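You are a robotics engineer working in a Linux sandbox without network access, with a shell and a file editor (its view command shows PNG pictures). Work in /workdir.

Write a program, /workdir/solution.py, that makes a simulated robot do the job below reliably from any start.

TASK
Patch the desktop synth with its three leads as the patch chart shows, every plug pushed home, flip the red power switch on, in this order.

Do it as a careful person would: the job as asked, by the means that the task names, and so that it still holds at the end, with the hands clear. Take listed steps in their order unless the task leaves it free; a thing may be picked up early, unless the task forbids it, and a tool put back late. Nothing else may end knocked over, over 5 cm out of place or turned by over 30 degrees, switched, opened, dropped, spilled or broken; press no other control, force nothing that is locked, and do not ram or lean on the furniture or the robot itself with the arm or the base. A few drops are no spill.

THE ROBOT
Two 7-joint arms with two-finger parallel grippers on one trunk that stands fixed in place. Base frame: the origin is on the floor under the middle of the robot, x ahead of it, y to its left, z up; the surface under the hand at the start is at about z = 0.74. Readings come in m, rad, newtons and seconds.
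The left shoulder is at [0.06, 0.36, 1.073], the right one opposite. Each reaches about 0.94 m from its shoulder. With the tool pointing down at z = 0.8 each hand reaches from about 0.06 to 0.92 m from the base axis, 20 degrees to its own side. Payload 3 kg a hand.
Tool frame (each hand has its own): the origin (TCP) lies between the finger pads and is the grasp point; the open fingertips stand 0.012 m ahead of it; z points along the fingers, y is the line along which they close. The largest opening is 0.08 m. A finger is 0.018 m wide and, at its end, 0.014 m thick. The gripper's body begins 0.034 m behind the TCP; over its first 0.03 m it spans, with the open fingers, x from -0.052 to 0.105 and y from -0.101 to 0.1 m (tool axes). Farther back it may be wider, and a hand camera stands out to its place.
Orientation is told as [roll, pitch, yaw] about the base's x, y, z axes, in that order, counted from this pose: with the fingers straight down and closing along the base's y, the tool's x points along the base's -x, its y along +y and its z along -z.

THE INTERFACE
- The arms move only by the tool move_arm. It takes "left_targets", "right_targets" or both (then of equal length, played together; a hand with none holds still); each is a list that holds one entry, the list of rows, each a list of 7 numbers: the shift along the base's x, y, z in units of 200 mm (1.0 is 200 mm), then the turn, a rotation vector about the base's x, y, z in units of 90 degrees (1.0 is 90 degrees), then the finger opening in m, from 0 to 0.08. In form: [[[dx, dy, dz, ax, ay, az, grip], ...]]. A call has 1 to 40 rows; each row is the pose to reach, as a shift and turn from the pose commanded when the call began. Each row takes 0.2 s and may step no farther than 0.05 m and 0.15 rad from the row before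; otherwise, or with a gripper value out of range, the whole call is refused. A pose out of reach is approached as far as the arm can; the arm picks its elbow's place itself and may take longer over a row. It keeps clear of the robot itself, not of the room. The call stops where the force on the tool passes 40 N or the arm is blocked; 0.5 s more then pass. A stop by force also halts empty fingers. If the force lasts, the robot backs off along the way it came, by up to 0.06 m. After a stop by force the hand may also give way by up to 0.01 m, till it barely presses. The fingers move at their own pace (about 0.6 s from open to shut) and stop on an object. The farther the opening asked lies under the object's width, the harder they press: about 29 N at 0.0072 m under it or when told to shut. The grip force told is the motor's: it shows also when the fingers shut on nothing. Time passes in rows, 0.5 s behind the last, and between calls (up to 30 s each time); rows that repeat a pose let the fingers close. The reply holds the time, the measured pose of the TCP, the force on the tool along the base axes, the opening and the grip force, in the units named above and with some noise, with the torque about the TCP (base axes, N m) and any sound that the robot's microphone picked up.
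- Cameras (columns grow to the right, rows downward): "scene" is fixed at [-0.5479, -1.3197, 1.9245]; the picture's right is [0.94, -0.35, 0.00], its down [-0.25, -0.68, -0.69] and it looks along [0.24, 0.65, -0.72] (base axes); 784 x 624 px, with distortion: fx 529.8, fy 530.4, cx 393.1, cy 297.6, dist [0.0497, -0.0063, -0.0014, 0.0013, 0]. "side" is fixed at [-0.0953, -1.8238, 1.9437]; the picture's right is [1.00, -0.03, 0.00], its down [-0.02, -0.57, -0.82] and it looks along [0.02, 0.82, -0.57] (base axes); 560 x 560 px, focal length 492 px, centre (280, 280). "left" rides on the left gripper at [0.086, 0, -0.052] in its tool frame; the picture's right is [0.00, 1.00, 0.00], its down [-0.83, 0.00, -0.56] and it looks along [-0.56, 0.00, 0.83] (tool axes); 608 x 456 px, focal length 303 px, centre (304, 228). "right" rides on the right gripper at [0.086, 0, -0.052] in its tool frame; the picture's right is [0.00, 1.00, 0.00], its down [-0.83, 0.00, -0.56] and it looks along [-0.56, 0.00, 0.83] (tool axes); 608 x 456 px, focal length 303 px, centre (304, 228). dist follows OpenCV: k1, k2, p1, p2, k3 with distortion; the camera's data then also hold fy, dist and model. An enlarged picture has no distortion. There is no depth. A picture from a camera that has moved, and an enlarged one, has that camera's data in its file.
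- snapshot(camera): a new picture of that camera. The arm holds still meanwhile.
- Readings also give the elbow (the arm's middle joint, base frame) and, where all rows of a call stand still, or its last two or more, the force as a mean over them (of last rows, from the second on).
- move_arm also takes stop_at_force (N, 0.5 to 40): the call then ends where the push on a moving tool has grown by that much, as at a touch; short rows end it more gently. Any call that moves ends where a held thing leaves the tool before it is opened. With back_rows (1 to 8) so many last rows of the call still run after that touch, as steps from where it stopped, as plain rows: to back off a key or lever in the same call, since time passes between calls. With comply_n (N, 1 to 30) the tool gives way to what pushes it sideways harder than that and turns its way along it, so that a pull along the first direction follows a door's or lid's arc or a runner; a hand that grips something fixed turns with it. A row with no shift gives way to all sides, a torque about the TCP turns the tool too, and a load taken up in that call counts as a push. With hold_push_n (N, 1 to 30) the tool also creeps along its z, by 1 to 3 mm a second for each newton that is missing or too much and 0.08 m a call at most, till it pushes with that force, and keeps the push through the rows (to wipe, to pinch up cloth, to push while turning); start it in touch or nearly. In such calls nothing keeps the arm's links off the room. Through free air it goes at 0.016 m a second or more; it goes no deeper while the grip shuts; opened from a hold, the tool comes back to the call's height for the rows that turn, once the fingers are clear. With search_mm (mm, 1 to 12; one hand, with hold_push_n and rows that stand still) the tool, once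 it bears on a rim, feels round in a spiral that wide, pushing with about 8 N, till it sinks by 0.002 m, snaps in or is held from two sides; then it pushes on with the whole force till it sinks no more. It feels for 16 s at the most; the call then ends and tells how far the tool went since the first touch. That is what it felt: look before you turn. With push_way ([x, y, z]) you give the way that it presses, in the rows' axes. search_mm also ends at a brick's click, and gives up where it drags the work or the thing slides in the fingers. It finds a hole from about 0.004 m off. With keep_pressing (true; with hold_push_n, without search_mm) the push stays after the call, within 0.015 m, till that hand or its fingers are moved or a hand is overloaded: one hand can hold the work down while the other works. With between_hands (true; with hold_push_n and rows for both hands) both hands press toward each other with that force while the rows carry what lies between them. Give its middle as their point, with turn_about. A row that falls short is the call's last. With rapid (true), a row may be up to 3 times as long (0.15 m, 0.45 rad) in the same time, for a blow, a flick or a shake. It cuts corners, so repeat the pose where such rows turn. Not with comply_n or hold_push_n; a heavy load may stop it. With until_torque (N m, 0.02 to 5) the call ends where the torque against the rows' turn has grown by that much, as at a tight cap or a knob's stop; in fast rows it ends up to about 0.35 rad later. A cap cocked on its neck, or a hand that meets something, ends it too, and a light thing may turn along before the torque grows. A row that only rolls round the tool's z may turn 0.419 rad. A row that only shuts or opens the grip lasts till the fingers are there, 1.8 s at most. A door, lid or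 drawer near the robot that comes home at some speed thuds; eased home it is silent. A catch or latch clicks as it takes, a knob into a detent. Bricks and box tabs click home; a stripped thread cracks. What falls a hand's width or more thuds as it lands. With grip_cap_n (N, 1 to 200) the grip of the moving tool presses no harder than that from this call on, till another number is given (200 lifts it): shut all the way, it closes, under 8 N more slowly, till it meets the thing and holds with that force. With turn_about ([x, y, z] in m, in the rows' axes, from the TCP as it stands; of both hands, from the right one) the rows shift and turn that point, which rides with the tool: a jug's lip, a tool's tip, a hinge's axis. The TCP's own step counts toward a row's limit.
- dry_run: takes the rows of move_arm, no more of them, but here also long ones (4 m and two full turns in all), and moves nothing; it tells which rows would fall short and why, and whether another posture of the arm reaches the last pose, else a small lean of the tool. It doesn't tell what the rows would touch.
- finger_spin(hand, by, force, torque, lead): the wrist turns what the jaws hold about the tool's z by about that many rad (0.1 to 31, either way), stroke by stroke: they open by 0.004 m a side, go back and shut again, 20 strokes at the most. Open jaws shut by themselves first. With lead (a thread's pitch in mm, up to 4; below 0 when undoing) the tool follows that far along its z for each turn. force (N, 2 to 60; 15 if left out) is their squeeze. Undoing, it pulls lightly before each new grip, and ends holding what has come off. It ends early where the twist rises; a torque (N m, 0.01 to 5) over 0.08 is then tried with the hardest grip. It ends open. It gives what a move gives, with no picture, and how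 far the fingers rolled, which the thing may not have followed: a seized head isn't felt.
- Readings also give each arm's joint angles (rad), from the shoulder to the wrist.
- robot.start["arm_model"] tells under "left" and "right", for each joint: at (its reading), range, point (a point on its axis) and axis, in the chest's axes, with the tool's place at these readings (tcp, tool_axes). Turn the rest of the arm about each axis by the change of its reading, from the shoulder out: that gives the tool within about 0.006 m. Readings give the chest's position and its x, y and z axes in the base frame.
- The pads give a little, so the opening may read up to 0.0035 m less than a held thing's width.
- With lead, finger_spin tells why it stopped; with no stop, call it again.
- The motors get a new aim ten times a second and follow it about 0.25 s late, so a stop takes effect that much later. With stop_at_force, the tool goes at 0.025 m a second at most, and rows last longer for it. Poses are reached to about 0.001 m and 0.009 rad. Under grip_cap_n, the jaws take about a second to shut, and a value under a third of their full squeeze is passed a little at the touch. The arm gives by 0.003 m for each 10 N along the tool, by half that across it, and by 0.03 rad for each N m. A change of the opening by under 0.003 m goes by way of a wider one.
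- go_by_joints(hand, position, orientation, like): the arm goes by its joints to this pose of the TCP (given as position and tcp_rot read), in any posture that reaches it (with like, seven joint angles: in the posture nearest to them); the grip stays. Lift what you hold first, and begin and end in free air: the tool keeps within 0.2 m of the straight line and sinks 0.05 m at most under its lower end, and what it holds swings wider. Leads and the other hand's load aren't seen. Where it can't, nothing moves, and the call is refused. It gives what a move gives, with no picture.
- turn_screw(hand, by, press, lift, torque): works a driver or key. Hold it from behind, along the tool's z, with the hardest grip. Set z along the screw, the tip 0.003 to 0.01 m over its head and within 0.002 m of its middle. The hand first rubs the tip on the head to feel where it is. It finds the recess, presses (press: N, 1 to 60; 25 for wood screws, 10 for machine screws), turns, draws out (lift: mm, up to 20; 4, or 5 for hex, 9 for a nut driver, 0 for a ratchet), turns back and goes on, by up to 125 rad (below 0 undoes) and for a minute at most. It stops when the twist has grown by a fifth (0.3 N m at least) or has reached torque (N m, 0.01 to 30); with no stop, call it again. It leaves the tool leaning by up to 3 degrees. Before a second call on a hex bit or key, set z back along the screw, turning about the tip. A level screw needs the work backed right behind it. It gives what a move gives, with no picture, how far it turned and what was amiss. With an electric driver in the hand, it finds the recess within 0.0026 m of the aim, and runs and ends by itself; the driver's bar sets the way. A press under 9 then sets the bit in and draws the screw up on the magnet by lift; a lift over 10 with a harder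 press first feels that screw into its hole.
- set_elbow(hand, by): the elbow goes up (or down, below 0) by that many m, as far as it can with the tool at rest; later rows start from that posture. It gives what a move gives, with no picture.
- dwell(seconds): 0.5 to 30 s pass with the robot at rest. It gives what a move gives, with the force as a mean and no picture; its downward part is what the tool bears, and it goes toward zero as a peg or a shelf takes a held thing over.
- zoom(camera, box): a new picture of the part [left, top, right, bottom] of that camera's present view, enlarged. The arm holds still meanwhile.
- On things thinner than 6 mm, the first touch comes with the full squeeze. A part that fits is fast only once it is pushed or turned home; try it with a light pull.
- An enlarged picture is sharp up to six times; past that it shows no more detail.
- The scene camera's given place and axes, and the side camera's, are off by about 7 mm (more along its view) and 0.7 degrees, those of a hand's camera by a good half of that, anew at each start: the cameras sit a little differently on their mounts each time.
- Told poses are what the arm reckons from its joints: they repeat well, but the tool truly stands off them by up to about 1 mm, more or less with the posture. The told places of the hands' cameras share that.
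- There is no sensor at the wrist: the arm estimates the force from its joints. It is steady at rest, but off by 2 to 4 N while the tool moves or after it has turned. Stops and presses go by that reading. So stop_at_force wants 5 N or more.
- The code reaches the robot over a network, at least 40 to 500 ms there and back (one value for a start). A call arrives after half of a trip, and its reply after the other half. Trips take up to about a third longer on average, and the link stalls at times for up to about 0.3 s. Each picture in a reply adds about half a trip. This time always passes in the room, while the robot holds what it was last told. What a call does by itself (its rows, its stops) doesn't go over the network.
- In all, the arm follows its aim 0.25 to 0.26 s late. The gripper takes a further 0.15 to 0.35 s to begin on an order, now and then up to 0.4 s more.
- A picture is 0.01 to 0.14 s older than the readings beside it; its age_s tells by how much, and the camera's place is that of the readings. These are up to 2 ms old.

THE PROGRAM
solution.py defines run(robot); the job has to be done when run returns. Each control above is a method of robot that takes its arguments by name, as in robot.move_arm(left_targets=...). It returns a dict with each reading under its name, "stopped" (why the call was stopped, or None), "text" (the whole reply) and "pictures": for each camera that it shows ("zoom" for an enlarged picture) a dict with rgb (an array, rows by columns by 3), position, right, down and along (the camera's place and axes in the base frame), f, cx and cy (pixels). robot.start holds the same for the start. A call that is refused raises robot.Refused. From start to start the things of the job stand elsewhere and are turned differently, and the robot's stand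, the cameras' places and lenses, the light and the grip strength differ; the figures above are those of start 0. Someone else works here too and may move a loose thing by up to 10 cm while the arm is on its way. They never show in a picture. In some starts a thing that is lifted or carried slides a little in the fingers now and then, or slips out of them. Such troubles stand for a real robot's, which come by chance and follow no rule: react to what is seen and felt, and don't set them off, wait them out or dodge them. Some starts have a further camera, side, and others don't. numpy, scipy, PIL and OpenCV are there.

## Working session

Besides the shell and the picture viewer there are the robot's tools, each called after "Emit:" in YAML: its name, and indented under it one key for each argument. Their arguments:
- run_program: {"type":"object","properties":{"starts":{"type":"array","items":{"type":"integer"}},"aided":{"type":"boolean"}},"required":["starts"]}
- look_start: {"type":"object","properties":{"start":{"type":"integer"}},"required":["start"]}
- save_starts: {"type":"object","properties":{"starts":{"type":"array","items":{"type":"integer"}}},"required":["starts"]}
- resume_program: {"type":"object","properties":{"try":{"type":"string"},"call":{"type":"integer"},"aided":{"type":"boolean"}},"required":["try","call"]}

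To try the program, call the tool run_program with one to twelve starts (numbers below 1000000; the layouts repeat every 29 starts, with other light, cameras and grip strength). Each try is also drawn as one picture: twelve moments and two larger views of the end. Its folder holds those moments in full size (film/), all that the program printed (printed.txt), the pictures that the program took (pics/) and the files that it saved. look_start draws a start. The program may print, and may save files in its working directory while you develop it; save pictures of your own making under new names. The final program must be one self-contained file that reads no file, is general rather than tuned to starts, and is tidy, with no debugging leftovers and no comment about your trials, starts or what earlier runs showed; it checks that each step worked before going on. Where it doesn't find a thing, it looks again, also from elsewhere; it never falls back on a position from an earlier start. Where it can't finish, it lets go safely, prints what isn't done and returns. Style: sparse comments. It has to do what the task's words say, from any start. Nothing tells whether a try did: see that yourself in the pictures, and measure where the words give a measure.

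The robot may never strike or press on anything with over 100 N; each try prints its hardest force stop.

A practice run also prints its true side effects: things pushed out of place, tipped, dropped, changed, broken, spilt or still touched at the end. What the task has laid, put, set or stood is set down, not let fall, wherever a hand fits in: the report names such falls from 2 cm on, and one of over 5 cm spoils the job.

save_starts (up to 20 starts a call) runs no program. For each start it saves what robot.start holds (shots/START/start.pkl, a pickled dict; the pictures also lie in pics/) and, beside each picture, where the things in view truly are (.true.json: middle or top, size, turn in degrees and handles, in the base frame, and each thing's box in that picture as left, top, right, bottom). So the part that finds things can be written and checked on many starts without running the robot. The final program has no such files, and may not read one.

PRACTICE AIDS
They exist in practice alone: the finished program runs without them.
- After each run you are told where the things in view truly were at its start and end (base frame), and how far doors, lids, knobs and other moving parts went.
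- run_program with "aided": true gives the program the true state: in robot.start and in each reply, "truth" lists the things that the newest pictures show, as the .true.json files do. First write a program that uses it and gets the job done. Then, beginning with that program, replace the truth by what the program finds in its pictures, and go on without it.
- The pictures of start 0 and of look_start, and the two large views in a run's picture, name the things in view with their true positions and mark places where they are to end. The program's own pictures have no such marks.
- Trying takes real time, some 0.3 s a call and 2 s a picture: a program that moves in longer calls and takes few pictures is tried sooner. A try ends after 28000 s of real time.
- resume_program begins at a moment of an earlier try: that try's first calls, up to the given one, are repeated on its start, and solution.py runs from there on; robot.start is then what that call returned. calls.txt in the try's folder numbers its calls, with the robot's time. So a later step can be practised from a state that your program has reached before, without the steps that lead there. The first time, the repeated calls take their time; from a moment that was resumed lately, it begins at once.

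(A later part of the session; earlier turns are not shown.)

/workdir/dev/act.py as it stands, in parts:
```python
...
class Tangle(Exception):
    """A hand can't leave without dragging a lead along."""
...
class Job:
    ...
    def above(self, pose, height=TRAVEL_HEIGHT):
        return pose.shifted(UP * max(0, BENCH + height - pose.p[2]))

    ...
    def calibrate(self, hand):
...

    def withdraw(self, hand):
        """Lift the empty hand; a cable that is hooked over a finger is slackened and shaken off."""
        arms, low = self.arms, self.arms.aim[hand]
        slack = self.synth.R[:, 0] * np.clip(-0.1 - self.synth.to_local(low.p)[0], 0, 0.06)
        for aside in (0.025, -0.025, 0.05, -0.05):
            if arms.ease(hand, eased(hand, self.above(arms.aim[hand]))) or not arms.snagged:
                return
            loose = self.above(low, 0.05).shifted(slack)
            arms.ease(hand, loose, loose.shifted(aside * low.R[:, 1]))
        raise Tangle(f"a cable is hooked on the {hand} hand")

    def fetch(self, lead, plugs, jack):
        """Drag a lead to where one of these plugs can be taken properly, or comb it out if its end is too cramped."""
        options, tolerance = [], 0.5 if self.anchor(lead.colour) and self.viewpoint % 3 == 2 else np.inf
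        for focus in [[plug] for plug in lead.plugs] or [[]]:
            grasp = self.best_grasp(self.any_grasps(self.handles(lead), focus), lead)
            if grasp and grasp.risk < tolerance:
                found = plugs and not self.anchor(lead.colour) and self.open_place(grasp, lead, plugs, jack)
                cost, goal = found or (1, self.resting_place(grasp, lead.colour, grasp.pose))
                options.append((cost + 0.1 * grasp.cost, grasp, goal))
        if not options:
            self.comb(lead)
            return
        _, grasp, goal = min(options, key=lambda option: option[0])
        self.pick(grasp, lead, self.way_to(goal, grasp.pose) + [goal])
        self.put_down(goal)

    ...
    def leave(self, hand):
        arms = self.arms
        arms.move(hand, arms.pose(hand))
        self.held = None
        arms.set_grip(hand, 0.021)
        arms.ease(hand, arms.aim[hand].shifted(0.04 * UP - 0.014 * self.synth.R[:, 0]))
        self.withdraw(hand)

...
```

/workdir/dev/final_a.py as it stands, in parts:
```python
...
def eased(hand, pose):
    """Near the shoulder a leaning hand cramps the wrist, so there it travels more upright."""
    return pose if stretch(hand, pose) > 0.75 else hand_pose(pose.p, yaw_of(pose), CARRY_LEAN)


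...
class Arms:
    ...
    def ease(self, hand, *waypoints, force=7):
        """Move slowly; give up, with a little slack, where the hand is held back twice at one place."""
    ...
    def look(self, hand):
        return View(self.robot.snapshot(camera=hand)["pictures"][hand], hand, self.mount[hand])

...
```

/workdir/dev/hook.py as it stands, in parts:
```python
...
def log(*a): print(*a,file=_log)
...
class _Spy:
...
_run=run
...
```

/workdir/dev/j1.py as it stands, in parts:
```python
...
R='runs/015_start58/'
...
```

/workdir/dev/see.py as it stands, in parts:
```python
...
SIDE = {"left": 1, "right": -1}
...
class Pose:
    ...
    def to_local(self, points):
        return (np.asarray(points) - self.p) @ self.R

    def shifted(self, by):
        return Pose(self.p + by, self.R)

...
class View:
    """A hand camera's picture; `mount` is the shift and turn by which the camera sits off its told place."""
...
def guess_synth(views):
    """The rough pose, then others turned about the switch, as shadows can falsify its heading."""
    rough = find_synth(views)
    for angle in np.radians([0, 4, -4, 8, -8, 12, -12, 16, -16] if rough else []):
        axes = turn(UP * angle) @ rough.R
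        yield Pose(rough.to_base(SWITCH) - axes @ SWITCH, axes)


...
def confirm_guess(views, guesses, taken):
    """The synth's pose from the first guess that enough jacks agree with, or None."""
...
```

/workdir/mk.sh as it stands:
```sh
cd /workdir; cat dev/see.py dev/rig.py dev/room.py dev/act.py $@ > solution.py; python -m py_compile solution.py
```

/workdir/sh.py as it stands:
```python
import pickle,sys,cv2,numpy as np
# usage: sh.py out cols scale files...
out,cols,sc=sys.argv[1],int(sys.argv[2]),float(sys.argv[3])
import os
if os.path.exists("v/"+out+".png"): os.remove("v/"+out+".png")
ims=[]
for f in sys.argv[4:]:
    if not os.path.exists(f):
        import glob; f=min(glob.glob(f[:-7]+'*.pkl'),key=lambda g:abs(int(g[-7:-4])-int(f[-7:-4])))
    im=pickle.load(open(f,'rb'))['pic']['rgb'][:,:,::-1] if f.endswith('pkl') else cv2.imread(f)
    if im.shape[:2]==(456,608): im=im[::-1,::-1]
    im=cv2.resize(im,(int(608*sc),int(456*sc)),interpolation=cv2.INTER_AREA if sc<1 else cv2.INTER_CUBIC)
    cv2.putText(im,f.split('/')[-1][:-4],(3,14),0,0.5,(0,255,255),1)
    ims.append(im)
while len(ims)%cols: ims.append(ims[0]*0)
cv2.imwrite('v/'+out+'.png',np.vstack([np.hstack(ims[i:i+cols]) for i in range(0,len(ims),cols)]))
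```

View /workdir/v/a.png

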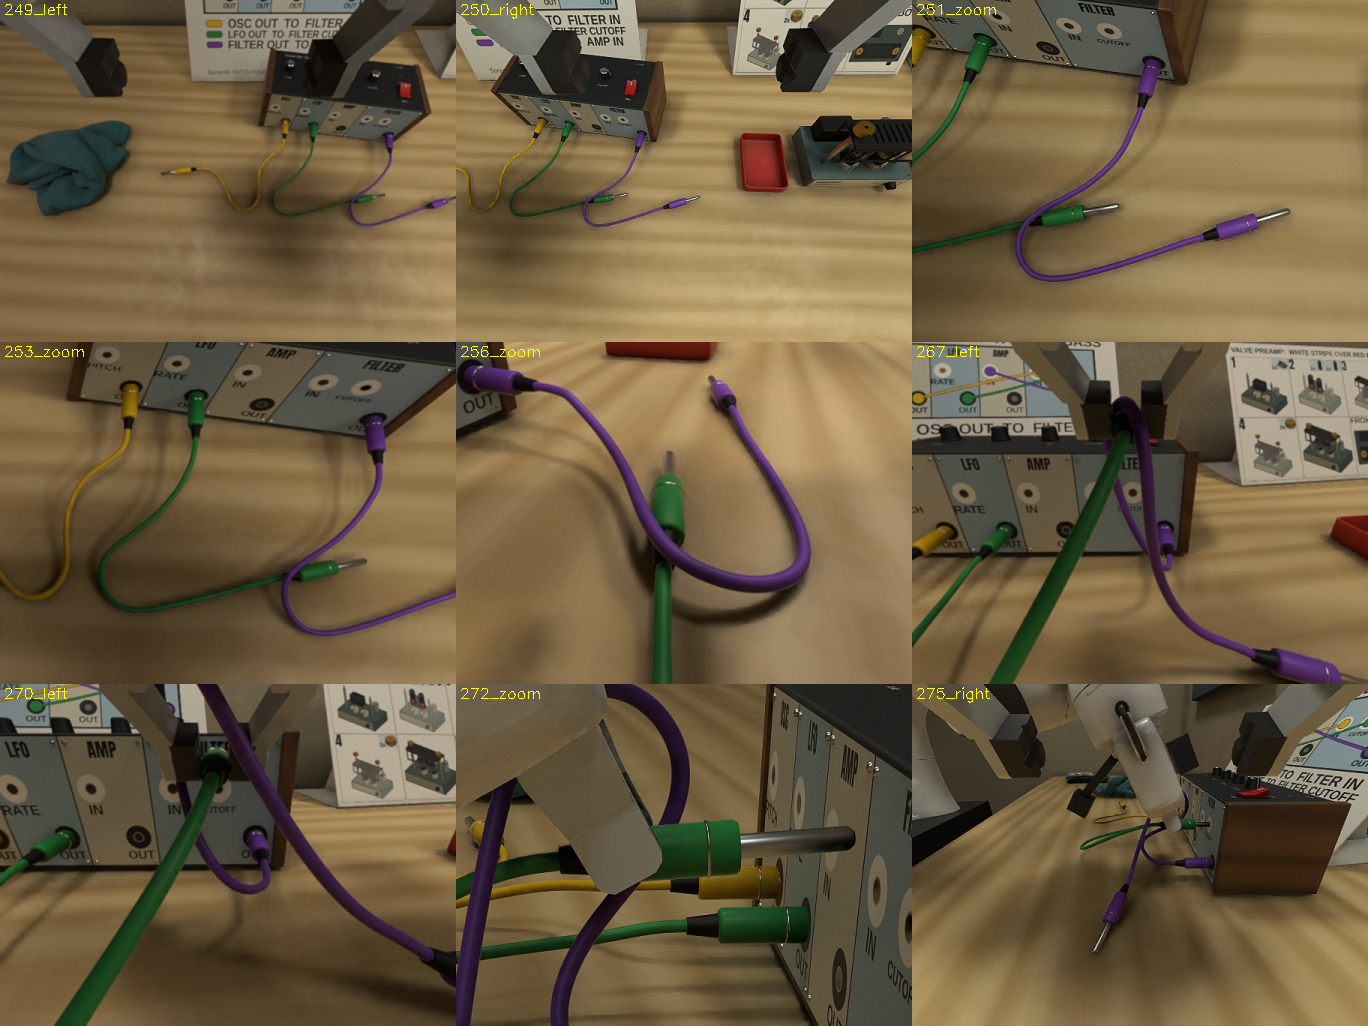

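```bash
cd /workdir && ls runs/045_start1662/film; cat dev/rig.py; cat dev/hook.py dev/r.py dev/resume.py
```

```text
00_0s.png
01_26s.png
02_57s.png
03_89s.png
04_120s.png
05_153s.png
06_203s.png
07_259s.png
08_342s.png
09_426s.png
10_557s.png
11_655s.png


TOOL_DOWN = np.diag([-1.0, 1.0, -1.0])
SHOULDER, WRIST = np.array([0.06, 0.36, 1.073]), np.array([0, 0, -0.207])
LEAN, CARRY_LEAN = np.radians([30, 10])
OTHER = {"left": "right", "right": "left"}
CAMERA = Pose([0.087, 0, -0.052], np.array([[0, 1, 0], [-0.827, 0, -0.562], [-0.562, 0, 0.827]]).T)


def hand_pose(position, yaw=0.0, lean=0.0, roll=0.0):
    """The fingers point down and `lean` toward `yaw`; the camera trails behind them."""
    return Pose(position, Rotation.from_euler("ZXY", [yaw, roll, -lean]).as_matrix() @ TOOL_DOWN)


def rotation_between(start, end):
    return Rotation.from_matrix(end.R @ start.R.T).as_rotvec()


def gap(start, end):
    return np.linalg.norm(end.p - start.p), np.linalg.norm(rotation_between(start, end))


def between(start, end, share):
    return Pose(start.p + (end.p - start.p) * share, turn(rotation_between(start, end) * share) @ start.R)


def yaw_of(pose):
    return heading(np.cross(pose.R[:, 1], UP))


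def arm_span(hand, pose):
    return pose.to_base(WRIST) - SHOULDER * [1, SIDE[hand], 1]


def stretch(hand, pose):
    """The share of the arm's comfortable reach that a pose takes."""
    x, y, z = arm_span(hand, pose)
    return np.hypot(np.hypot(x, y) - 0.088, z) / 0.705


def twist(hand, pose):
    """The share of the wrist's comfortable turn that a pose takes."""
    outward = SIDE[hand] * (yaw_of(pose) - heading(arm_span(hand, pose)))
    return max(outward / np.radians(100), abs(yaw_of(pose)) / np.radians(165))


def reaches(hand, pose):
    return stretch(hand, pose) < 1 and twist(hand, pose) < 1


def eased(hand, pose):
    """Near the shoulder a leaning hand cramps the wrist, so there it travels more upright."""
    return pose if stretch(hand, pose) > 0.75 else hand_pose(pose.p, yaw_of(pose), CARRY_LEAN)


def within_reach(hand, pose):
    while stretch(hand, pose) > 0.99 and pose.p[0] > 0.3:
        pose = pose.shifted([-0.005, 0, 0])
    return pose


class Chain:
    """An arm's kinematics, to foresee the postures that a path leads it through."""

    def __init__(self, model, chest, side):
        self.side = side
        self.rest, self.range = np.array(model["at"]), np.array(model["range"])
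        self.points, self.axes = np.add(model["point"], chest), [unit(np.array(axis)) for axis in model["axis"]]
        self.tool = Pose(np.add(model["tcp"], chest), np.transpose(model["tool_axes"]))

    def links(self, joints):
        """The tool's pose, a point on each joint's axis, and the axes."""
        link, points, axes = Pose(np.zeros(3), np.eye(3)), [], []
        for point, axis, rotation in zip(self.points, self.axes, turn(self.axes * (joints - self.rest)[:, None])):
            points.append(link.to_base(point))
            axes.append(link.R @ axis)
            link = Pose(link.to_base(point - rotation @ point), link.R @ rotation)
        return Pose(link.to_base(self.tool.p), link.R @ self.tool.R), points, axes

    def state(self, joints):
        """The tool's pose and the Jacobian."""
        tool, points, axes = self.links(joints)
        return tool, np.hstack([np.cross(axes, tool.p - points), axes]).T

    def toward(self, joints, target):
        """The least change of the joints that brings the tool to a nearby pose, and how freely it moves there."""
        tool, jacobian = self.state(joints)
        error = np.r_[target.p - tool.p, rotation_between(tool, target)]
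        square = jacobian @ jacobian.T + 1e-5 * np.eye(6)
        return joints + jacobian.T @ np.linalg.solve(square, error), np.sqrt(np.linalg.eigvalsh(square)[0])

    def housing(self, joints, target):
        """The middle line of the wrist's housing, which bulges toward the other arm, once the tool is at a pose."""
        start = self.links(joints)[0]
        for share in np.linspace(0.1, 1, 10):
            joints = self.toward(joints, between(start, target, share))[0]
        _, points, axes = self.links(joints)
        return points[5] - self.side * np.outer(np.linspace(-0.01, 0.09, 5), axes[5])

    def margins(self, joints):
        return np.minimum(joints - self.range[:, 0], self.range[:, 1] - joints)

    def strain(self, joints, path):
        """How near a path takes the arm to its joints' ends, a singular posture, a flipped wrist or a low elbow."""
        strains = []
        for target in path:
            joints, freedom = self.toward(joints, target)
            strains.append(10 * np.maximum(0, 0.22 - self.margins(joints)).sum() + 30 * max(0, 0.06 - freedom)
                           + 0.5 * abs(joints[2]) + 0.3 * abs(joints[4]) + max(0, abs(joints[4]) - 1.0))
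        return (max(strains) + np.mean(strains)) / 2

    def swing(self, joints, way):
        """The postures that follow as the elbow swings one way while the tool stays."""
        tool, postures = self.state(joints)[0], []
        drift = way * np.array([1, 0, -1, 0, 0.5, 0, 0])
        for _ in range(24):
            idle = np.linalg.svd(self.state(joints)[1])[2][-1]
            drift = idle * np.sign(idle @ drift)
            margin = self.margins(joints).min()
            joints = self.toward(self.toward(joints + 0.15 * drift, tool)[0], tool)[0]
            if self.margins(joints).min() < min(0.1, margin):
                break
            postures.append(joints)
        return postures[1::2]


class Arms:
    """Moves the hands to poses in the base frame and takes their pictures."""

    def __init__(self, robot):
        self.robot = robot
        self.reply = robot.start
        self.aim = {hand: self.pose(hand) for hand in SIDE}
        self.grip = {hand: min(0.08, self.width(hand)) for hand in SIDE}
        self.mount = {hand: np.zeros(6) for hand in SIDE}
        chest = robot.start["chest position"]
        self.chain = {hand: Chain(robot.start["arm_model"][hand], chest, SIDE[hand]) for hand in SIDE}
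        self.heard = ""
        self.snagged = False

    def pose(self, hand):
        axes = Rotation.from_euler("xyz", self.reply[hand + "_tcp_rot"]).as_matrix() @ TOOL_DOWN
        return Pose(self.reply[hand + "_position"], axes)

    def width(self, hand):
        return self.reply[hand + "_width"]

    def joints(self, hand):
        return np.array(self.reply[hand + "_joint angles"])

    def housing(self, hand, pose):
        return self.chain[hand].housing(self.joints(hand), pose)

    def prepare(self, hand, waypoints, gain=0.15):
        """In free air, swing the elbow to where it suits the path ahead."""
        chain, joints = self.chain[hand], self.joints(hand)
        path = [row[hand] for row in self.rows({hand: waypoints}, 0.03, 0.1)]
        best, least = [], chain.strain(joints, path) - gain
        for postures in (chain.swing(joints, way) for way in (1, -1) if least > 0.25):
            for count, posture in enumerate(postures, 1):
                strain = chain.strain(posture, path)
                if strain < least:
                    best, least = postures[:count], strain
        pose = self.aim[hand]
        for posture in best[::-3][::-1]:
            self.go_by_joints(hand, pose, posture)

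    def go_by_joints(self, hand, pose, posture):
        orientation = Rotation.from_matrix(pose.R @ TOOL_DOWN).as_euler("xyz")
        try:
            self.reply = self.robot.go_by_joints(hand=hand, position=pose.p.tolist(), orientation=orientation.tolist(),
                                                 like=posture.tolist())
        except self.robot.Refused:
            return
        self.take_bearings([hand])

    def rows(self, paths, step, angle):
        rows, starts = [], {hand: self.aim[hand] for hand in paths}
        for waypoints in zip(*paths.values()):
            ends = dict(zip(paths, waypoints))
            gaps = np.array([gap(starts[hand], ends[hand]) for hand in paths]) / [step, angle]
            count = int(np.ceil(gaps.max() - 1e-6))
            rows += [{hand: between(starts[hand], ends[hand], k / count) for hand in paths} for k in range(1, count + 1)]
            starts = ends
        return rows or [starts]

    def move_together(self, paths, step=0.04, angle=0.14, settle=0, **options):
        """Follow each hand's waypoints; tells whether the hands got there."""
        rows = self.rows(paths, step, angle)
        rows += rows[-1:] * settle
        for first in range(0, len(rows), 40):
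            batch = rows[first:first + 40]
            targets = {hand + "_targets": [[self.command(hand, row[hand]) for row in batch]] for hand in paths}
            self.aim.update(batch[-1])
            self.reply = self.robot.move_arm(**targets, **options)
            self.heard += "".join(line for line in self.reply["text"].splitlines() if line.startswith("heard"))
            if self.reply["stopped"] or "leant on" in self.reply["text"] or any(self.is_short(hand) for hand in paths):
                self.take_bearings(paths)
                return False
        if settle > 1:
            self.take_bearings(paths)
        return True

    def command(self, hand, pose):
        start = self.aim[hand]
        return np.r_[(pose.p - start.p) / 0.2, rotation_between(start, pose) / (np.pi / 2), self.grip[hand]].tolist()

    def is_short(self, hand):
        distance, angle = gap(self.pose(hand), self.aim[hand])
        return distance > 0.012 or angle > 0.08

    def take_bearings(self, hands):
        self.aim.update({hand: self.pose(hand) for hand in hands})

    def move(self, hand, *waypoints, grip=None, **options):
        if grip is not None:
            self.grip[hand] = grip
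        return self.move_together({hand: waypoints}, **options)

    def ease(self, hand, *waypoints, force=7):
        """Move slowly; give up, with a little slack, where the hand is held back twice at one place."""
        self.snagged, width = False, self.width(hand)
        for waypoint in waypoints:
            start, snags = self.aim[hand], []
            while not self.move(hand, waypoint, step=0.005, angle=0.06, stop_at_force=force):
                here = self.aim[hand]
                if not self.reply["stopped"] or self.width(hand) < width - 0.003:
                    return False
                self.move(hand, between(here, start, 0.015 / max(0.015, np.dot(gap(here, start), [1, 0.05]))), step=0.008)
                self.snagged = len(snags) > 3 or any(np.dot(gap(snag, here), [1, 0.05]) < 0.012 for snag in snags)
                if self.snagged:
                    return False
                snags.append(here)
        return True

    def set_grip(self, hand, opening, **options):
        for _ in range(3):
            if self.move(hand, self.aim[hand], grip=opening, **options):
                return

    def look(self, hand):
        return View(self.robot.snapshot(camera=hand)["pictures"][hand], hand, self.mount[hand])

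    def look_closely(self, hand, points, half_width):
        """An enlarged picture of at least this width that takes in all the points."""
        local = CAMERA.to_local(self.pose(hand).to_local(np.reshape(points, (-1, 3))))
        lens = self.robot.start["pictures"][hand]
        size, scale = np.array(lens["rgb"].shape[1::-1]), lens["f"] / local[:, 2].mean()
        pixels = size / 2 + lens["f"] * local[:, :2] / local[:, 2:]
        share = max(scale * half_width / size[0], *(np.ptp(pixels, axis=0) / 2 + 0.045 * scale) / size)
        half = size * np.clip(share, 1 / 12, 0.48)
        centre = np.clip((pixels.min(0) + pixels.max(0)) / 2, half, size - half)
        box = np.r_[centre - half, centre + half].round().astype(int).tolist()
        return View(self.robot.zoom(camera=hand, box=box)["pictures"]["zoom"], hand, self.mount[hand])


# ---- development hooks
import pickle as _pk, sys as _sys, traceback as _tb
np.set_printoptions(precision=1,suppress=True,linewidth=220)
_log=open('log.txt','w',buffering=1)
def log(*a): print(*a,file=_log)
def _who():
    f=_sys._getframe(2); out=[]
    while f and len(out)<2:
        if f.f_code.co_name not in('move','move_together','call','look','look_closely','run','_run','<module>','main','set_grip','check_haul','ease','lower','w','<listcomp>','attempt','work','_run_code','_run_module_as_main'): out.append(f.f_code.co_name)
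        f=f.f_back
    return '<'.join(out)
class _Spy:
    def __init__(s,r): s._r=r; s.start=r.start; s.Refused=r.Refused; s.n=0; s.last=r.start; s.truth=r.start.get('truth'); s.seen={}; s.job=None
    def __getattr__(s,name):
        def call(**kw):
            s.n+=1
            try: r=getattr(s._r,name)(**kw)
            except Exception as e: log('#',s.n,name,'REFUSED',e); raise
            s.truth=r.get('truth')
            if name in('snapshot','zoom'):
                P=list(r['pictures'].values())[0]; h=kw['camera']; J=s.job
                _pk.dump(dict(pic=P,hand=h,mount=J.arms.mount.get(h),synth=J.synth and (J.synth.p,J.synth.R),plugged=dict(J.plugged),who=_who(),reply={'truth':s.truth},last={k:v for k,v in s.last.items() if k not in('pictures','truth')}),open(f'p{s.n:03d}.pkl','wb'))
                log(s.n,name,h,_who())
            elif 't' in r:
                s.last=r
                for h in [h for h in SIDE if h+'_targets' in kw or kw.get('hand')==h] or SIDE:
                    log(s.n,'t%.0f'%r['t'],_who(),h[0],np.array(r[h+'_position'])*1000,np.degrees(r[h+'_tcp_rot']),'F',r[h+'_ft_force'],'w%.1f'%(r[h+'_width']*1000))
                    log('    J',r[h+'_joint angles'])
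                ex=[l[:150] for l in r['text'].split('\n') if not l.startswith(('left_','right_','chest','t:','left joints allow','right joints allow','head pan','stops so far','hardest press'))]
                if ex: log('#',s.n,_who(),'!!',ex)
            else: log(s.n,name,r['text'])
            for k in [c+' synth plug' for c in COLOURS]+['desktop synth','red power switch']:
                v=[(t['centre'],(t.get('yaw',-90)+270)%360-180,t.get('tilt',90)-90) for t in s.truth or [] if t['name']==k]
                if v and not all(x in s.seen.get(k,[]) for x in v): log('    T',k[:7],v); s.seen[k]=v
            return r
        return call
def _f(x):
    if isinstance(x,Grasp): return 'G(%s %s skew%.0f lean%.0f op%.0f c%.1f)'%(x.hand,_f(x.rod),np.degrees(x.skew),np.degrees(x.lean),x.opening*1000,x.cost)
    S=SPY.job.synth
    if isinstance(x,Rod): a=x.axis@S.R; return '%s%s%.0f/%.0f'%(type(x).__name__[0],(S.to_local(x.centre)*1000).round().astype(int).tolist(),np.degrees(heading(a)),np.degrees(np.arcsin(a[2])))
    if isinstance(x,Lead): return '%s %s cable%d'%(x.colour,[_f(p) for p in x.plugs],len(x.cable))
    if isinstance(x,Pose): return '%s%.0f'%((S.to_local(x.p)*1000).round().astype(int).tolist(),np.degrees(yaw_of(x)-heading(S.R[:,0])))
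    if isinstance(x,float): return '%.4f'%x
    if isinstance(x,(tuple,list)): return ' '.join(map(_f,x))
    return str(x)
def _wrap(o,n):
    g=getattr(o,n) if o else globals()[n]
    def w(*a,**k):
        r=g(*a,**k)
        if not r and n in('pinch','stray_lead','way_out'): return r
        log('#',SPY.n,'t%.0f'%SPY.last['t'],n,*[x for x in a if isinstance(x,str)],'->',_f(r)); return r
    setattr(o,n,w) if o else globals().__setitem__(n,w)
for _n in ('inspect','best_grasp','open_place','resting_place','landing','enter','pinch','stray_lead','way_out'): _wrap(Job,_n)
for _n in ('fit_held_plug','standing_out'): _wrap(None,_n)
def _si(self,m): Exception.__init__(self,m); log('#',SPY.n,'SETBACK',m,_who())
Setback.__init__=_si
_init=Job.__init__
def _i(self,robot): _init(self,robot); robot.job=self
Job.__init__=_i
_run=run
def run(robot):
    global SPY
    SPY=_Spy(robot)
    try: _run(SPY)
    except Exception: log('#',_tb.format_exc()); raise

RUN,START,UPTO='038_start745',745,247
def FIRST(J):
    J.plugged={'LFO OUT':'green','OSC OUT':'yellow'}; J.snapped=set(J.plugged); J.gaps=dict.fromkeys(J.plugged,0)

# ---- resume hook: RUN, START, UPTO, FIRST are set before
def run(robot):
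    global SPY
    import glob,types
    st=_pk.load(open(f'/workdir/shots/{START}/start.pkl','rb'))
    SPY=_Spy(robot); SPY.start={**st,**{k:v for k,v in robot.start.items() if k!='pictures'}}; SPY.last=SPY.start; SPY.n=UPTO
    def study(J):
        J.chart=dict(yellow=('OSC OUT','FILTER IN'),green=('LFO OUT','FILTER CUTOFF'),purple=('FILTER OUT','AMP IN'))
        for f in sorted(glob.glob(f'/workdir/runs/{RUN}/p[0-9]*.pkl')):
            if int(f[-7:-4])>UPTO: break
            d=_pk.load(open(f,'rb')); J.arms.mount[d['hand']]=d['mount']
            if d['synth']: J.synth=Pose(*d['synth']); J.plugged=d['plugged']
        J.snapped=set(J.plugged); J.gaps=dict.fromkeys(J.plugged,0)
        FIRST(J)
    Job.study_chart=study; Job.calibrate=lambda s,h:None
    try: _run(SPY)
    except Exception: log('#',_tb.format_exc()); raise
```

```bash
cd /workdir && grep -n "def is_crossed" -A32 dev/see.py; grep -n "^class View" -A62 dev/see.py
```

```text
549:def is_crossed(view, colour, plug):
550-    """Whether a cable shows in front of a plug's pin or of the fore part of its barrel; faint reflections don't count."""
551-    for other in COLOURS:
552-        line = plug.at(np.arange(0.028 if other == colour else 0.005, 0.045, 0.001))
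553-        if np.sum(view.sample(view.mask(other), line) ** 3) > 1.6:
554-            return True
555-    return False
556-
557-
558-def is_doubled(view, colour, plug):
559-    """Whether the lead's other barrel shows right on top of a held plug's."""
560-    lines = np.array([plug.at(np.arange(0, 0.03, 0.001)) + rise * UP for rise in (0.01, 0.014, 0.018)])
561-    return (view.sample(view.mask(colour), lines) > 0.5).all(0).sum() > 4
562-
563-
564-def seated_plug(synth, jack, out=0.0):
565-    return Plug(synth.to_base(JACKS[jack] - [BARREL / 2 + out, 0, 0]), synth.R[:, 0])
566-
567-
568-def sees_plug(view, synth, jack, colour):
569-    return view.sample(view.mask(colour), seated_plug(synth, jack).at(np.linspace(-0.012, 0.012, 9))).mean() > 0.4
570-
571-
572-def standing_out(view, synth, jack, colour):
573-    """How far the plug in a jack is from being home; infinite if none shows clearly."""
574-    spread = np.array([0.004, 0.001, 0.0003, 0.02, 0.01])
575-    plug, quality = max((fit_plug([view], colour, seated_plug(synth, jack, out), spread, 0.003)
576-                         for out in np.arange(0, PIN, 0.005)), key=lambda fit: fit[1])
577-    centre = view.on_level(view.project(plug.centre), synth.to_base(JACKS[jack])[2])
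578-    return -synth.to_local(centre)[0] - BARREL / 2 if quality > 0.4 else np.inf
95:class View:
96-    """A hand camera's picture; `mount` is the shift and turn by which the camera sits off its told place."""
97-
98-    def __init__(self, picture, hand, mount):
99-        self.rgb = np.asarray(picture["rgb"], np.float32)
100-        self.hand = hand
101-        self.f = picture["f"]
102-        self.centre = np.array([picture["cx"], picture["cy"]]) - 0.5
103-        u, _, v = np.linalg.svd(np.column_stack([picture[k] for k in ("right", "down", "along")]))
104-        self.told = Pose(picture["position"], u @ v)
105-        self.remount(mount)
106-        self.masks = {}
107-
108-    def remount(self, mount):
109-        self.pose = self.told.nudged(mount)
110-
111-    def project(self, points):
112-        local = self.pose.to_local(points)
113-        return self.centre + self.f * local[..., :2] / np.maximum(local[..., 2:], 1e-4)
114-
115-    def on_level(self, pixels, z):
116-        flat = (np.asarray(pixels, float) - self.centre) / self.f
117-        rays = np.concatenate([flat, np.ones_like(flat[..., :1])], -1) @ self.pose.R.T
118-        return self.pose.p + rays * (z - self.pose.p[2]) / np.minimum(rays[..., 2:], -1e-4)
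119-
120-    def sight(self, point):
121-        """The way from a point toward the camera, for each unit of height."""
122-        return (self.pose.p - point) / (self.pose.p - point)[2]
123-
124-    def sample(self, image, points, outside=0.0):
125-        return read_pixels(image, self.project(points), outside)
126-
127-    def mask(self, kind):
128-        """How well each pixel matches a colour, from 0 to 1; "grey" is the log brightness."""
129-        if kind not in self.masks:
130-            rgb = cv2.GaussianBlur(self.rgb, (0, 0), 0.6)
131-            r, g, b = cv2.split(rgb)
132-            if kind == "grey":
133-                self.masks[kind] = np.log(rgb.mean(2) + 8)
134-            else:
135-                excess, low, high = {
136-                    "yellow": (np.minimum(r, 1.3 * g) - 1.9 * b - np.maximum(g - r, 0), 0.2, 0.6),
137-                    "green": (g - np.maximum(r, b), 0.05, 0.3),
138-                    "purple": (np.minimum(b, 1.25 * r) - g, 0.12, 0.36),
139-                    "red": (r - 1.6 * np.maximum(g, b) - np.abs(g - b), 0.0, 0.25),
140-                }[kind]
141-                self.masks[kind] = np.clip((excess / (rgb.max(2) + 10) - low) / (high - low), 0, 1)
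142-        return self.masks[kind]
143-
144-
145-def read_pixels(image, pixels, outside=0.0):
146-    flat = np.clip(pixels, -1e4, 1e4).astype(np.float32).reshape(-1, 2)
147-    padded = np.resize(flat, (-(-len(flat) // 256), 256, 2))
148-    values = cv2.remap(image, padded, None, cv2.INTER_LINEAR, borderValue=(outside,) * 3)
149-    return values.reshape(-1, *image.shape[2:])[:len(flat)].reshape(*pixels.shape[:-1], *image.shape[2:])
150-
151-
152-def find_synth(views):
153-    """Rough pose of the synth, from a red switch on a dark top of the right size."""
154-    xs, ys = np.linspace(0.008, 0.112, 8), np.linspace(-0.13, 0.13, 16)
155-    top = np.array([[x, y, SYNTH_HEIGHT] for x in xs for y in ys])
156-    beyond = np.array([[x, y, z] for y in ys for x, z in ((0, 0.095), (0, 0.085), (0.132, SYNTH_HEIGHT))])
157-    best, best_score = None, 1.35
```

```bash
cd /workdir && python - <<'E'
import cv2,numpy as np
a=cv2.imread('runs/045_start1662/film.png'); print(a.shape)
c=a[740:1000,820:1120]
c=cv2.resize(c,None,fx=3,fy=3,interpolation=cv2.INTER_CUBIC)[::-1,::-1]
b=cv2.imread('runs/045_start1662/pics/275_right.png')[::-1,::-1][60:380,180:480]
b=cv2.resize(b,(731,780),interpolation=cv2.INTER_CUBIC)
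cv2.imwrite('v/a.png',np.hstack([c,b]))
E
```

```text
(1000, 1280, 3)
```

View /workdir/v/a.png

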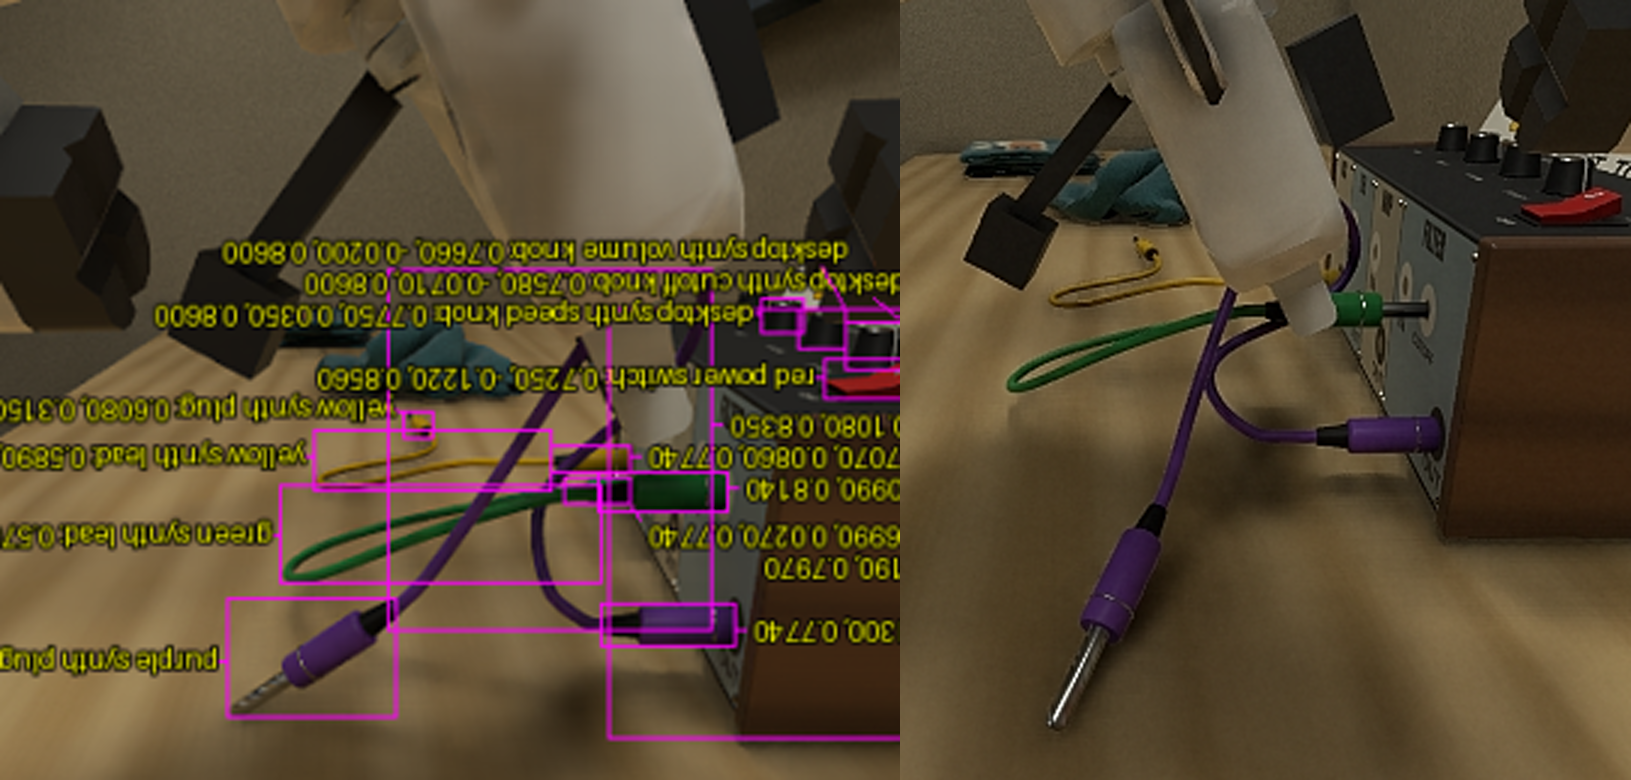

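```bash
cd /workdir && ls runs/045_start1662/pics/*.png | head -20; head -24 runs/045_start1662/calls.txt; cat runs/045_start1662/pics/275_right.json; grep -n "^def \|^class " dev/see.py
```

```text
runs/045_start1662/pics/000_left.png
runs/045_start1662/pics/000_right.png
runs/045_start1662/pics/000_scene.png
runs/045_start1662/pics/000_side.png
runs/045_start1662/pics/002_left.png
runs/045_start1662/pics/003_right.png
runs/045_start1662/pics/006_left.png
runs/045_start1662/pics/008_left.png
runs/045_start1662/pics/011_left.png
runs/045_start1662/pics/015_left.png
runs/045_start1662/pics/018_right.png
runs/045_start1662/pics/020_right.png
runs/045_start1662/pics/024_right.png
runs/045_start1662/pics/028_left.png
runs/045_start1662/pics/029_right.png
runs/045_start1662/pics/030_zoom.png
runs/045_start1662/pics/035_zoom.png
runs/045_start1662/pics/073_left.png
runs/045_start1662/pics/074_right.png
runs/045_start1662/pics/075_zoom.png
1 1.9 s move_arm
2 2.1 s snapshot
3 2.5 s snapshot
4 6.0 s move_arm
5 6.2 s snapshot
6 8.7 s move_arm
7 9.0 s snapshot
8 12.1 s move_arm
9 12.3 s snapshot
10 14.9 s move_arm
11 20.4 s move_arm
12 20.7 s snapshot
13 26.4 s move_arm
14 26.7 s snapshot
15 29.7 s move_arm
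16 30.0 s snapshot
17 31.9 s move_arm
18 36.4 s move_arm
19 36.6 s snapshot
20 39.0 s move_arm
21 41.9 s move_arm
22 42.2 s snapshot
23 42.5 s snapshot
24 43.3 s zoom
{"position": [0.5493, -0.3742, 0.9097], "right": [-0.9868, 0.162, -0.0001], "down": [0.0693, 0.4228, 0.9035], "along": [0.1464, 0.8917, -0.4284], "f": 303.0, "cx": 304.0, "cy": 228.0, "age_s": 0.097}29:def unit(v):
33:def turn(vector):
37:def heading(v):
41:def direction(yaw, pitch=0.0):
45:def disc(radius):
49:def plane_grid(origin, across, down, columns, rows):
53:class Pose:
72:class Rod:
82:class Plug(Rod):
95:class View:
145:def read_pixels(image, pixels, outside=0.0):
152:def find_synth(views):
177:def guess_synth(views):
185:def level_patch(synth, place, reach):
190:def sees_switch(view, synth, reach):
194:def lamp_is_lit(view, synth):
200:def find_jacks(view, synth, reach, taken=()):
228:def jack_errors(view, jacks, synth):
232:def upright(synth, z):
236:def track_synth(view, synth, reach, taken=(), height_doubt=0.001):
253:def confirm_guess(views, guesses, taken):
263:def calibrate(views, synth):
290:def read_chart(view, synth):
330:class Outline:
350:def barrel_outline(view, plug):
355:def boot_outline(view, plug):
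359:def colour_edges(view, colour, points, normals, reach):
375:def fit_plug(views, colour, guess, spread, reach):
415:def patch(alongs, asides):
420:def bench_grid(step, height):
425:def find_plugs(view, colour, ignore=()):
463:def tail_score(view, colour, plug):
474:def find_cable(view, colour):
490:def perch(view, other, colour, rod):
500:def shift_into_sight(view, other, colour, rod, thickness):
509:def fit_held_plug(view, colour, guess):
549:def is_crossed(view, colour, plug):
558:def is_doubled(view, colour, plug):
564:def seated_plug(synth, jack, out=0.0):
568:def sees_plug(view, synth, jack, colour):
572:def standing_out(view, synth, jack, colour):
```

Emit:
save_starts:
  starts: [1662]

```text
shots/1662: start.pkl, pics/000_scene.true.json, pics/000_right.true.json, pics/000_left.true.json, pics/000_side.true.json
```

```bash
cd /workdir && python - <<'E'
s=open('dev/act.py').read()
old=s[s.index('    def withdraw(self, hand):'):s.index('    def fetch(self')]
new='''    def withdraw(self, hand):
        """Lift the empty hand; a cable that is hooked over a finger is slackened, given room and shaken off."""
        arms, low = self.arms, self.arms.aim[hand]
        loose = self.above(low, 0.05).shifted(self.synth.R[:, 0] * np.clip(-0.1 - self.synth.to_local(low.p)[0], 0, 0.06))
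        shakes = [(0.05, 0.025), (0.05, -0.025), (0.08, 0.05), (0.08, -0.05), (0.03, 0)]
        while not arms.ease(hand, eased(hand, self.above(arms.aim[hand]))) and arms.snagged:
            if not shakes:
                raise Tangle(f"a cable is hooked on the {hand} hand")
            opening, aside = shakes.pop(0)
            arms.ease(hand, loose)
            arms.set_grip(hand, opening)
            arms.ease(hand, loose.shifted(aside * low.R[:, 1]))

'''
open('dev/act.py','w').write(s.replace(old,new))
E
cat > dev/resume2.py <<'E'

# ---- resume hook for tidy runs: RUN, START, UPTO, FIRST, SURVEY, CAL, LAST are set before
def run(robot):
    global SPY
    import json
    st=_pk.load(open(f'/workdir/shots/{START}/start.pkl','rb'))
    SPY=_Spy(robot); SPY.start={**st,**{k:v for k,v in robot.start.items() if k!='pictures'}}; SPY.last=SPY.start; SPY.n=UPTO
    def V(name,mount=np.zeros(6)):
        f=f'/workdir/runs/{RUN}/pics/{name}'
        P=json.load(open(f+'.json')); P['rgb']=cv2.imread(f+'.png')[:,:,::-1]
        return View(P,name.split('_')[1],mount)
    def study(J):
        J.chart=dict(yellow=('OSC OUT','FILTER IN'),green=('LFO OUT','FILTER CUTOFF'),purple=('FILTER OUT','AMP IN'))
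        vs=[V(n) for n in SURVEY]
        J.synth=confirm_guess(vs,list(guess_synth(vs)),{})
        for h in SIDE:
            J.synth,J.arms.mount[h]=calibrate([V(n) for n in CAL[h]],J.synth)
        log('synth',J.synth.p*1000,J.arms.mount)
        FIRST(J)
    Job.study_chart=study; Job.calibrate=lambda s,h:None
    try: _run(SPY)
    except Exception: log('#',_tb.format_exc()); raise
E
cat > dev/r.py <<'E'

RUN,START,UPTO='045_start1662',1662,240
SURVEY=['002_left','003_right']; CAL=dict(left=['008_left','011_left','015_left'],right=['018_right','020_right','024_right'])
def FIRST(J):
    J.plugged={'LFO OUT':'green','OSC OUT':'yellow','FILTER OUT':'purple','FILTER CUTOFF':'green'}; J.snapped=set(J.plugged); J.gaps=dict.fromkeys(J.plugged,0)
    J.arms.grip['left']=0.0
    sg=J.arms.set_grip
    def set_grip(h,o,**k):
        sg(h,o,**k); J.arms.look('left'); J.arms.look('right')
    J.arms.set_grip=set_grip
    J.leave('left')
    J.arms.look('left'); J.arms.look('right')
    J.arms.set_grip=sg
E
sh mk.sh dev/hook.py dev/r.py dev/resume2.py
```

```text
(no output)
```

Emit:
resume_program:
  try: "045_start1662"
  call: 240

```text
start 1662: the program ran to its end; ended at 688 s after 54 calls; force stops 0; side effects: purple synth lead is still touched; picture: runs/047_start1662/film.png
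truly, at the start (base frame, m): yellow synth lead middle [0.654, -0.315, 0.743]; yellow synth plug middle [0.742, -0.271, 0.747], turned -49.0 degrees; yellow synth plug middle [0.77, -0.303, 0.747], turned -49.0 degrees; green synth lead middle [0.66, -0.158, 0.743]; green synth plug middle [0.588, -0.064, 0.747], turned 27.0 degrees; green synth plug middle [0.625, -0.045, 0.747], turned 27.0 degrees; purple synth lead middle [0.617, 0.22, 0.743]; purple synth plug middle [0.73, 0.255, 0.747], turned -83.0 degrees; purple synth plug middle [0.735, 0.213, 0.747], turned -83.0 degrees; red power switch middle [0.724, -0.122, 0.857], turned to -14.0 degrees (shut -14.0, open 14.0); desktop synth tune knob middle [0.784, 0.089, 0.86], turned to -20.0 degrees (shut -140.0, open 140.0); desktop synth speed knob middle [0.775, 0.035, 0.86], turned to 40.0 degrees (shut -140.0, open 140.0); thumb nut middle [0.606, -0.487, 0.892], turned -90.0 degrees; desktop synth volume knob middle [0.766, -0.019, 0.86], turned to -60.0 degrees (shut -140.0, open 140.0); desktop synth cutoff knob middle [0.758, -0.071, 0.86], turned to 75.0 degrees (shut -140.0, open 140.0); desktop synth middle [0.76, -0.018, 0.797], turned -99.0 degrees
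truly, at the end (base frame, m): yellow synth lead middle [0.589, 0.177, 0.752]; yellow synth plug middle [0.608, 0.315, 0.747], turned 9.0 degrees; yellow synth plug middle [0.707, 0.086, 0.774], turned -99.0 degrees; green synth lead middle [0.577, -0.022, 0.777]; green synth plug middle [0.699, 0.027, 0.774], turned -99.0 degrees; green synth plug middle [0.678, -0.1, 0.814], turned -99.0 degrees; purple synth lead middle [0.627, -0.083, 0.858]; purple synth plug middle [0.672, -0.129, 0.774], turned -100.0 degrees; purple synth plug middle [0.581, -0.09, 0.777], turned 180.0 degrees; red power switch middle [0.725, -0.122, 0.856], turned to -14.0 degrees (shut -14.0, open 14.0); desktop synth cutoff knob middle [0.758, -0.071, 0.86], turned to 75.0 degrees (shut -140.0, open 140.0); desktop synth volume knob middle [0.766, -0.02, 0.86], turned to -60.0 degrees (shut -140.0, open 140.0); desktop synth middle [0.76, -0.019, 0.797], turned -99.0 degrees; desktop synth speed knob middle [0.775, 0.035, 0.86], turned to 40.0 degrees (shut -140.0, open 140.0); scrap tray middle [0.621, -0.381, 0.754], turned -92.0 degrees; thumb nut middle [0.606, -0.487, 0.892], turned -90.0 degrees
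truly, parts that move: red power switch turns from -14 (shut) to 14 (open) degrees: -14 at the start, -14 to -14 on the way, -14 at the end; desktop synth tune knob turns from -140 (shut) to 140 (open) degrees: -20 at the start, -20 to -20 on the way, -20 at the end; desktop synth speed knob turns from -140 (shut) to 140 (open) degrees: 40 at the start, 40 to 40 on the way, 40 at the end; desktop synth volume knob turns from -140 (shut) to 140 (open) degrees: -60 at the start, -60 to -60 on the way, -60 at the end; desktop synth cutoff knob turns from -140 (shut) to 140 (open) degrees: 75 at the start, 75 to 75 on the way, 75 at the end
Stopped: a cable is hooked on the left hand
Not done: the purple plug in AMP IN, the yellow plug in FILTER IN, the power switch
```

```bash
cd /workdir && grep -v '^    J' runs/047_start1662/log.txt | tr -s ' ' | cut -c1-150 | head -90; python sh.py a 4 0.62 $(ls runs/047_start1662/p[0-9]*.pkl)
```

```text
synth [700.8 -9.5 739.8] {'left': array([-0., -0., 0., -0., -0., 0.]), 'right': array([-0., -0., 0., 0., 0., 0.])}
241 t600 leave<FIRST l [653.1 -96.2 823.9] [ 0.6 -25.7 -9.4] F [-10.7, 6.3, -0.2] w12.0
242 t602 leave<FIRST l [653. -96.2 824. ] [ 0.6 -25.7 -9.4] F [-1.0, -0.7, -0.4] w21.0
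243 snapshot left leave<FIRST
244 snapshot right leave<FIRST
245 t605 leave<FIRST l [642.8 -95.8 864.4] [ 0.2 -26.3 -9.3] F [1.6, 0.1, -1.3] w21.0
246 t609 withdraw<leave l [643.5 -96.2 926.9] [ -0.4 -26.1 -8.9] F [-1.3, -1.3, -3.0] w21.0
# 246 withdraw<leave !! ["stopped in row 15 (left hand): the force on the tool changed by as much as was asked; the commanded pose now lies on the row
247 t610 withdraw<leave l [641.7 -95.1 912.5] [ 0.2 -26. -9.7] F [0.9, -0.3, 1.9] w21.0
248 t612 withdraw<leave l [640.5 -94.2 931.3] [ 0.5 -25.8 -9.8] F [-1.1, -0.7, -5.4] w21.0
# 248 withdraw<leave !! ["stopped in row 7 (left hand): the force on the tool changed by as much as was asked; the commanded pose now lies on the row'
249 t613 withdraw<leave l [641. -94.2 917.8] [ 0.7 -25.9 -9.9] F [-0.3, 0.0, -1.5] w21.0
250 t616 withdraw<leave l [639.4 -93.9 865.6] [ 0.7 -25.9 -9.4] F [-0.2, 0.0, 0.0] w21.0
251 t618 withdraw<leave l [639.6 -94.1 864.9] [ 0.7 -25.9 -9.4] F [0.8, 0.6, -0.3] w50.1
252 snapshot left withdraw<leave
253 snapshot right withdraw<leave
254 t620 withdraw<leave l [643. -69.8 865.4] [ 0.7 -25.9 -9.4] F [-0.8, -1.5, -1.7] w50.1
255 t624 withdraw<leave l [643.2 -70.1 922.7] [ 0.4 -25.8 -9.3] F [-1.5, 0.1, -2.8] w49.8
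# 255 withdraw<leave !! ["stopped in row 14 (left hand): the force on the tool changed by as much as was asked; the commanded pose now lies on the row
256 t625 withdraw<leave l [643.3 -68.9 908.1] [ 0.9 -25.8 -9.5] F [-0.4, 1.2, 1.6] w50.1
257 t627 withdraw<leave l [642.8 -70.5 922.1] [ 0.8 -25.7 -9.5] F [-0.5, -0.6, -4.4] w49.8
# 257 withdraw<leave !! ["stopped in row 5 (left hand): the force on the tool changed by as much as was asked; the commanded pose now lies on the row'
258 t628 withdraw<leave l [643.8 -68.6 908. ] [ 0.9 -25.8 -9.5] F [0.1, -0.1, -0.7] w50.1
259 t631 withdraw<leave l [639.6 -92.6 864.8] [ 1. -25.7 -9.6] F [-1.1, 0.0, -0.7] w50.1
260 t632 withdraw<leave l [639.6 -92.6 864.7] [ 1. -25.7 -9.6] F [-1.0, 0.6, -0.5] w50.1
261 snapshot left withdraw<leave
262 snapshot right withdraw<leave
263 t634 withdraw<leave l [ 635.7 -116.8 864.1] [ 1.1 -25.7 -9.6] F [-0.4, 1.7, 0.2] w50.1
264 t638 withdraw<leave l [ 636.2 -117.5 925.1] [ 0.5 -25.4 -9.2] F [0.0, -2.2, -4.7] w50.1
# 264 withdraw<leave !! ["stopped in row 15 (left hand): the force on the tool changed by as much as was asked; the commanded pose now lies on the row
265 t639 withdraw<leave l [ 635.6 -117.7 911.9] [ 0.6 -26.1 -9.3] F [0.0, -1.7, -0.4] w50.1
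266 t641 withdraw<leave l [ 635.1 -117.7 926.5] [ 0.3 -25.9 -9.1] F [-1.0, -0.4, -5.1] w50.1
# 266 withdraw<leave !! ["stopped in row 6 (left hand): the force on the tool changed by as much as was asked; the commanded pose now lies on the row'
267 t642 withdraw<leave l [ 634.9 -117.6 912.4] [ 0.6 -26.1 -9.3] F [0.0, -0.4, 1.2] w50.1
268 t645 withdraw<leave l [639.8 -93.5 864.5] [ 1.1 -26. -9.9] F [-0.5, 1.5, -0.6] w50.1
269 t646 withdraw<leave l [639.7 -93.7 864.6] [ 1.1 -26. -9.8] F [-0.6, 1.8, -1.2] w80.1
270 snapshot left withdraw<leave
271 snapshot right withdraw<leave
272 t650 withdraw<leave l [647. -44.7 865. ] [ 1. -26. -9.8] F [-0.5, -2.2, 0.5] w79.8
273 t653 withdraw<leave l [646.3 -46.2 900.4] [ 0.8 -26. -9.8] F [-0.1, -2.2, -5.9] w79.5
# 273 withdraw<leave !! ["stopped in row 10 (left hand): the force on the tool changed by as much as was asked; the commanded pose now lies on the row
274 t654 withdraw<leave l [647.2 -43.8 886.9] [ 0.9 -26. -9.8] F [0.4, -0.7, -2.7] w79.8
275 t656 withdraw<leave l [646.4 -45.9 903.9] [ 0.4 -25.6 -9.7] F [-0.9, -4.2, -4.7] w79.5
# 275 withdraw<leave !! ["stopped in row 6 (left hand): the force on the tool changed by as much as was asked; the commanded pose now lies on the row'
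276 t657 withdraw<leave l [647.9 -43.4 890.7] [ 0.8 -25.6 -9.4] F [-1.0, -1.7, -1.0] w79.8
277 t660 withdraw<leave l [641. -91.1 865.6] [ 1. -25.5 -9.4] F [0.6, 0.2, 0.2] w80.1
278 t661 withdraw<leave l [640.9 -91. 865.8] [ 1. -25.6 -9.4] F [0.5, 0.6, 0.1] w80.1
279 snapshot left withdraw<leave
280 snapshot right withdraw<leave
281 t664 withdraw<leave l [ 632.3 -140.3 864.4] [ 1.2 -25.9 -9.5] F [-0.9, 0.3, 0.7] w80.1
282 t668 withdraw<leave l [ 632.7 -141.2 929.4] [ 0.3 -25.6 -9. ] F [-1.2, -0.7, -4.8] w80.1
# 282 withdraw<leave !! ["stopped in row 16 (left hand): the force on the tool changed by as much as was asked; the commanded pose now lies on the row
283 t670 withdraw<leave l [ 632.7 -141.3 916. ] [ 1. -25.7 -9.2] F [1.2, -0.6, 0.6] w80.1
284 t672 withdraw<leave l [ 631.5 -142.2 929.9] [ 0.6 -25.6 -9. ] F [-0.7, 1.3, -4.9] w80.1
# 284 withdraw<leave !! ["stopped in row 6 (left hand): the force on the tool changed by as much as was asked; the commanded pose now lies on the row'
285 t673 withdraw<leave l [ 632.3 -142.7 916.2] [ 0.9 -25.7 -9.2] F [-0.5, 0.2, -0.7] w80.1
286 t676 withdraw<leave l [640. -93.9 865.6] [ 1.1 -26.1 -9.8] F [-0.1, 1.0, -0.7] w80.1
287 t678 withdraw<leave l [639.8 -94. 865.6] [ 1.1 -26.1 -9.8] F [-0.3, 1.5, -1.0] w30.5
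288 snapshot left withdraw<leave
289 snapshot right withdraw<leave
290 t680 withdraw<leave l [639.8 -94. 865.6] [ 1.1 -26.1 -9.8] F [0.2, 0.2, 0.1] w30.5
291 t684 withdraw<leave l [639.3 -94.6 929.2] [ 0.9 -26. -9.7] F [-1.3, -2.3, -3.6] w30.2
# 291 withdraw<leave !! ["stopped in row 16 (left hand): the force on the tool changed by as much as was asked; the commanded pose now lies on the row
292 t685 withdraw<leave l [640.4 -93.7 915.3] [ 1.1 -26.2 -9.8] F [0.4, -0.9, 0.8] w30.5
293 t687 withdraw<leave l [639.3 -94. 929.2] [ 0.8 -25.8 -9.6] F [-0.2, -0.9, -4.5] w30.2
# 293 withdraw<leave !! ["stopped in row 6 (left hand): the force on the tool changed by as much as was asked; the commanded pose now lies on the row'
294 t688 withdraw<leave l [640.2 -93.6 915.7] [ 1. -25.9 -9.7] F [0.2, 0.3, -0.1] w30.5
```

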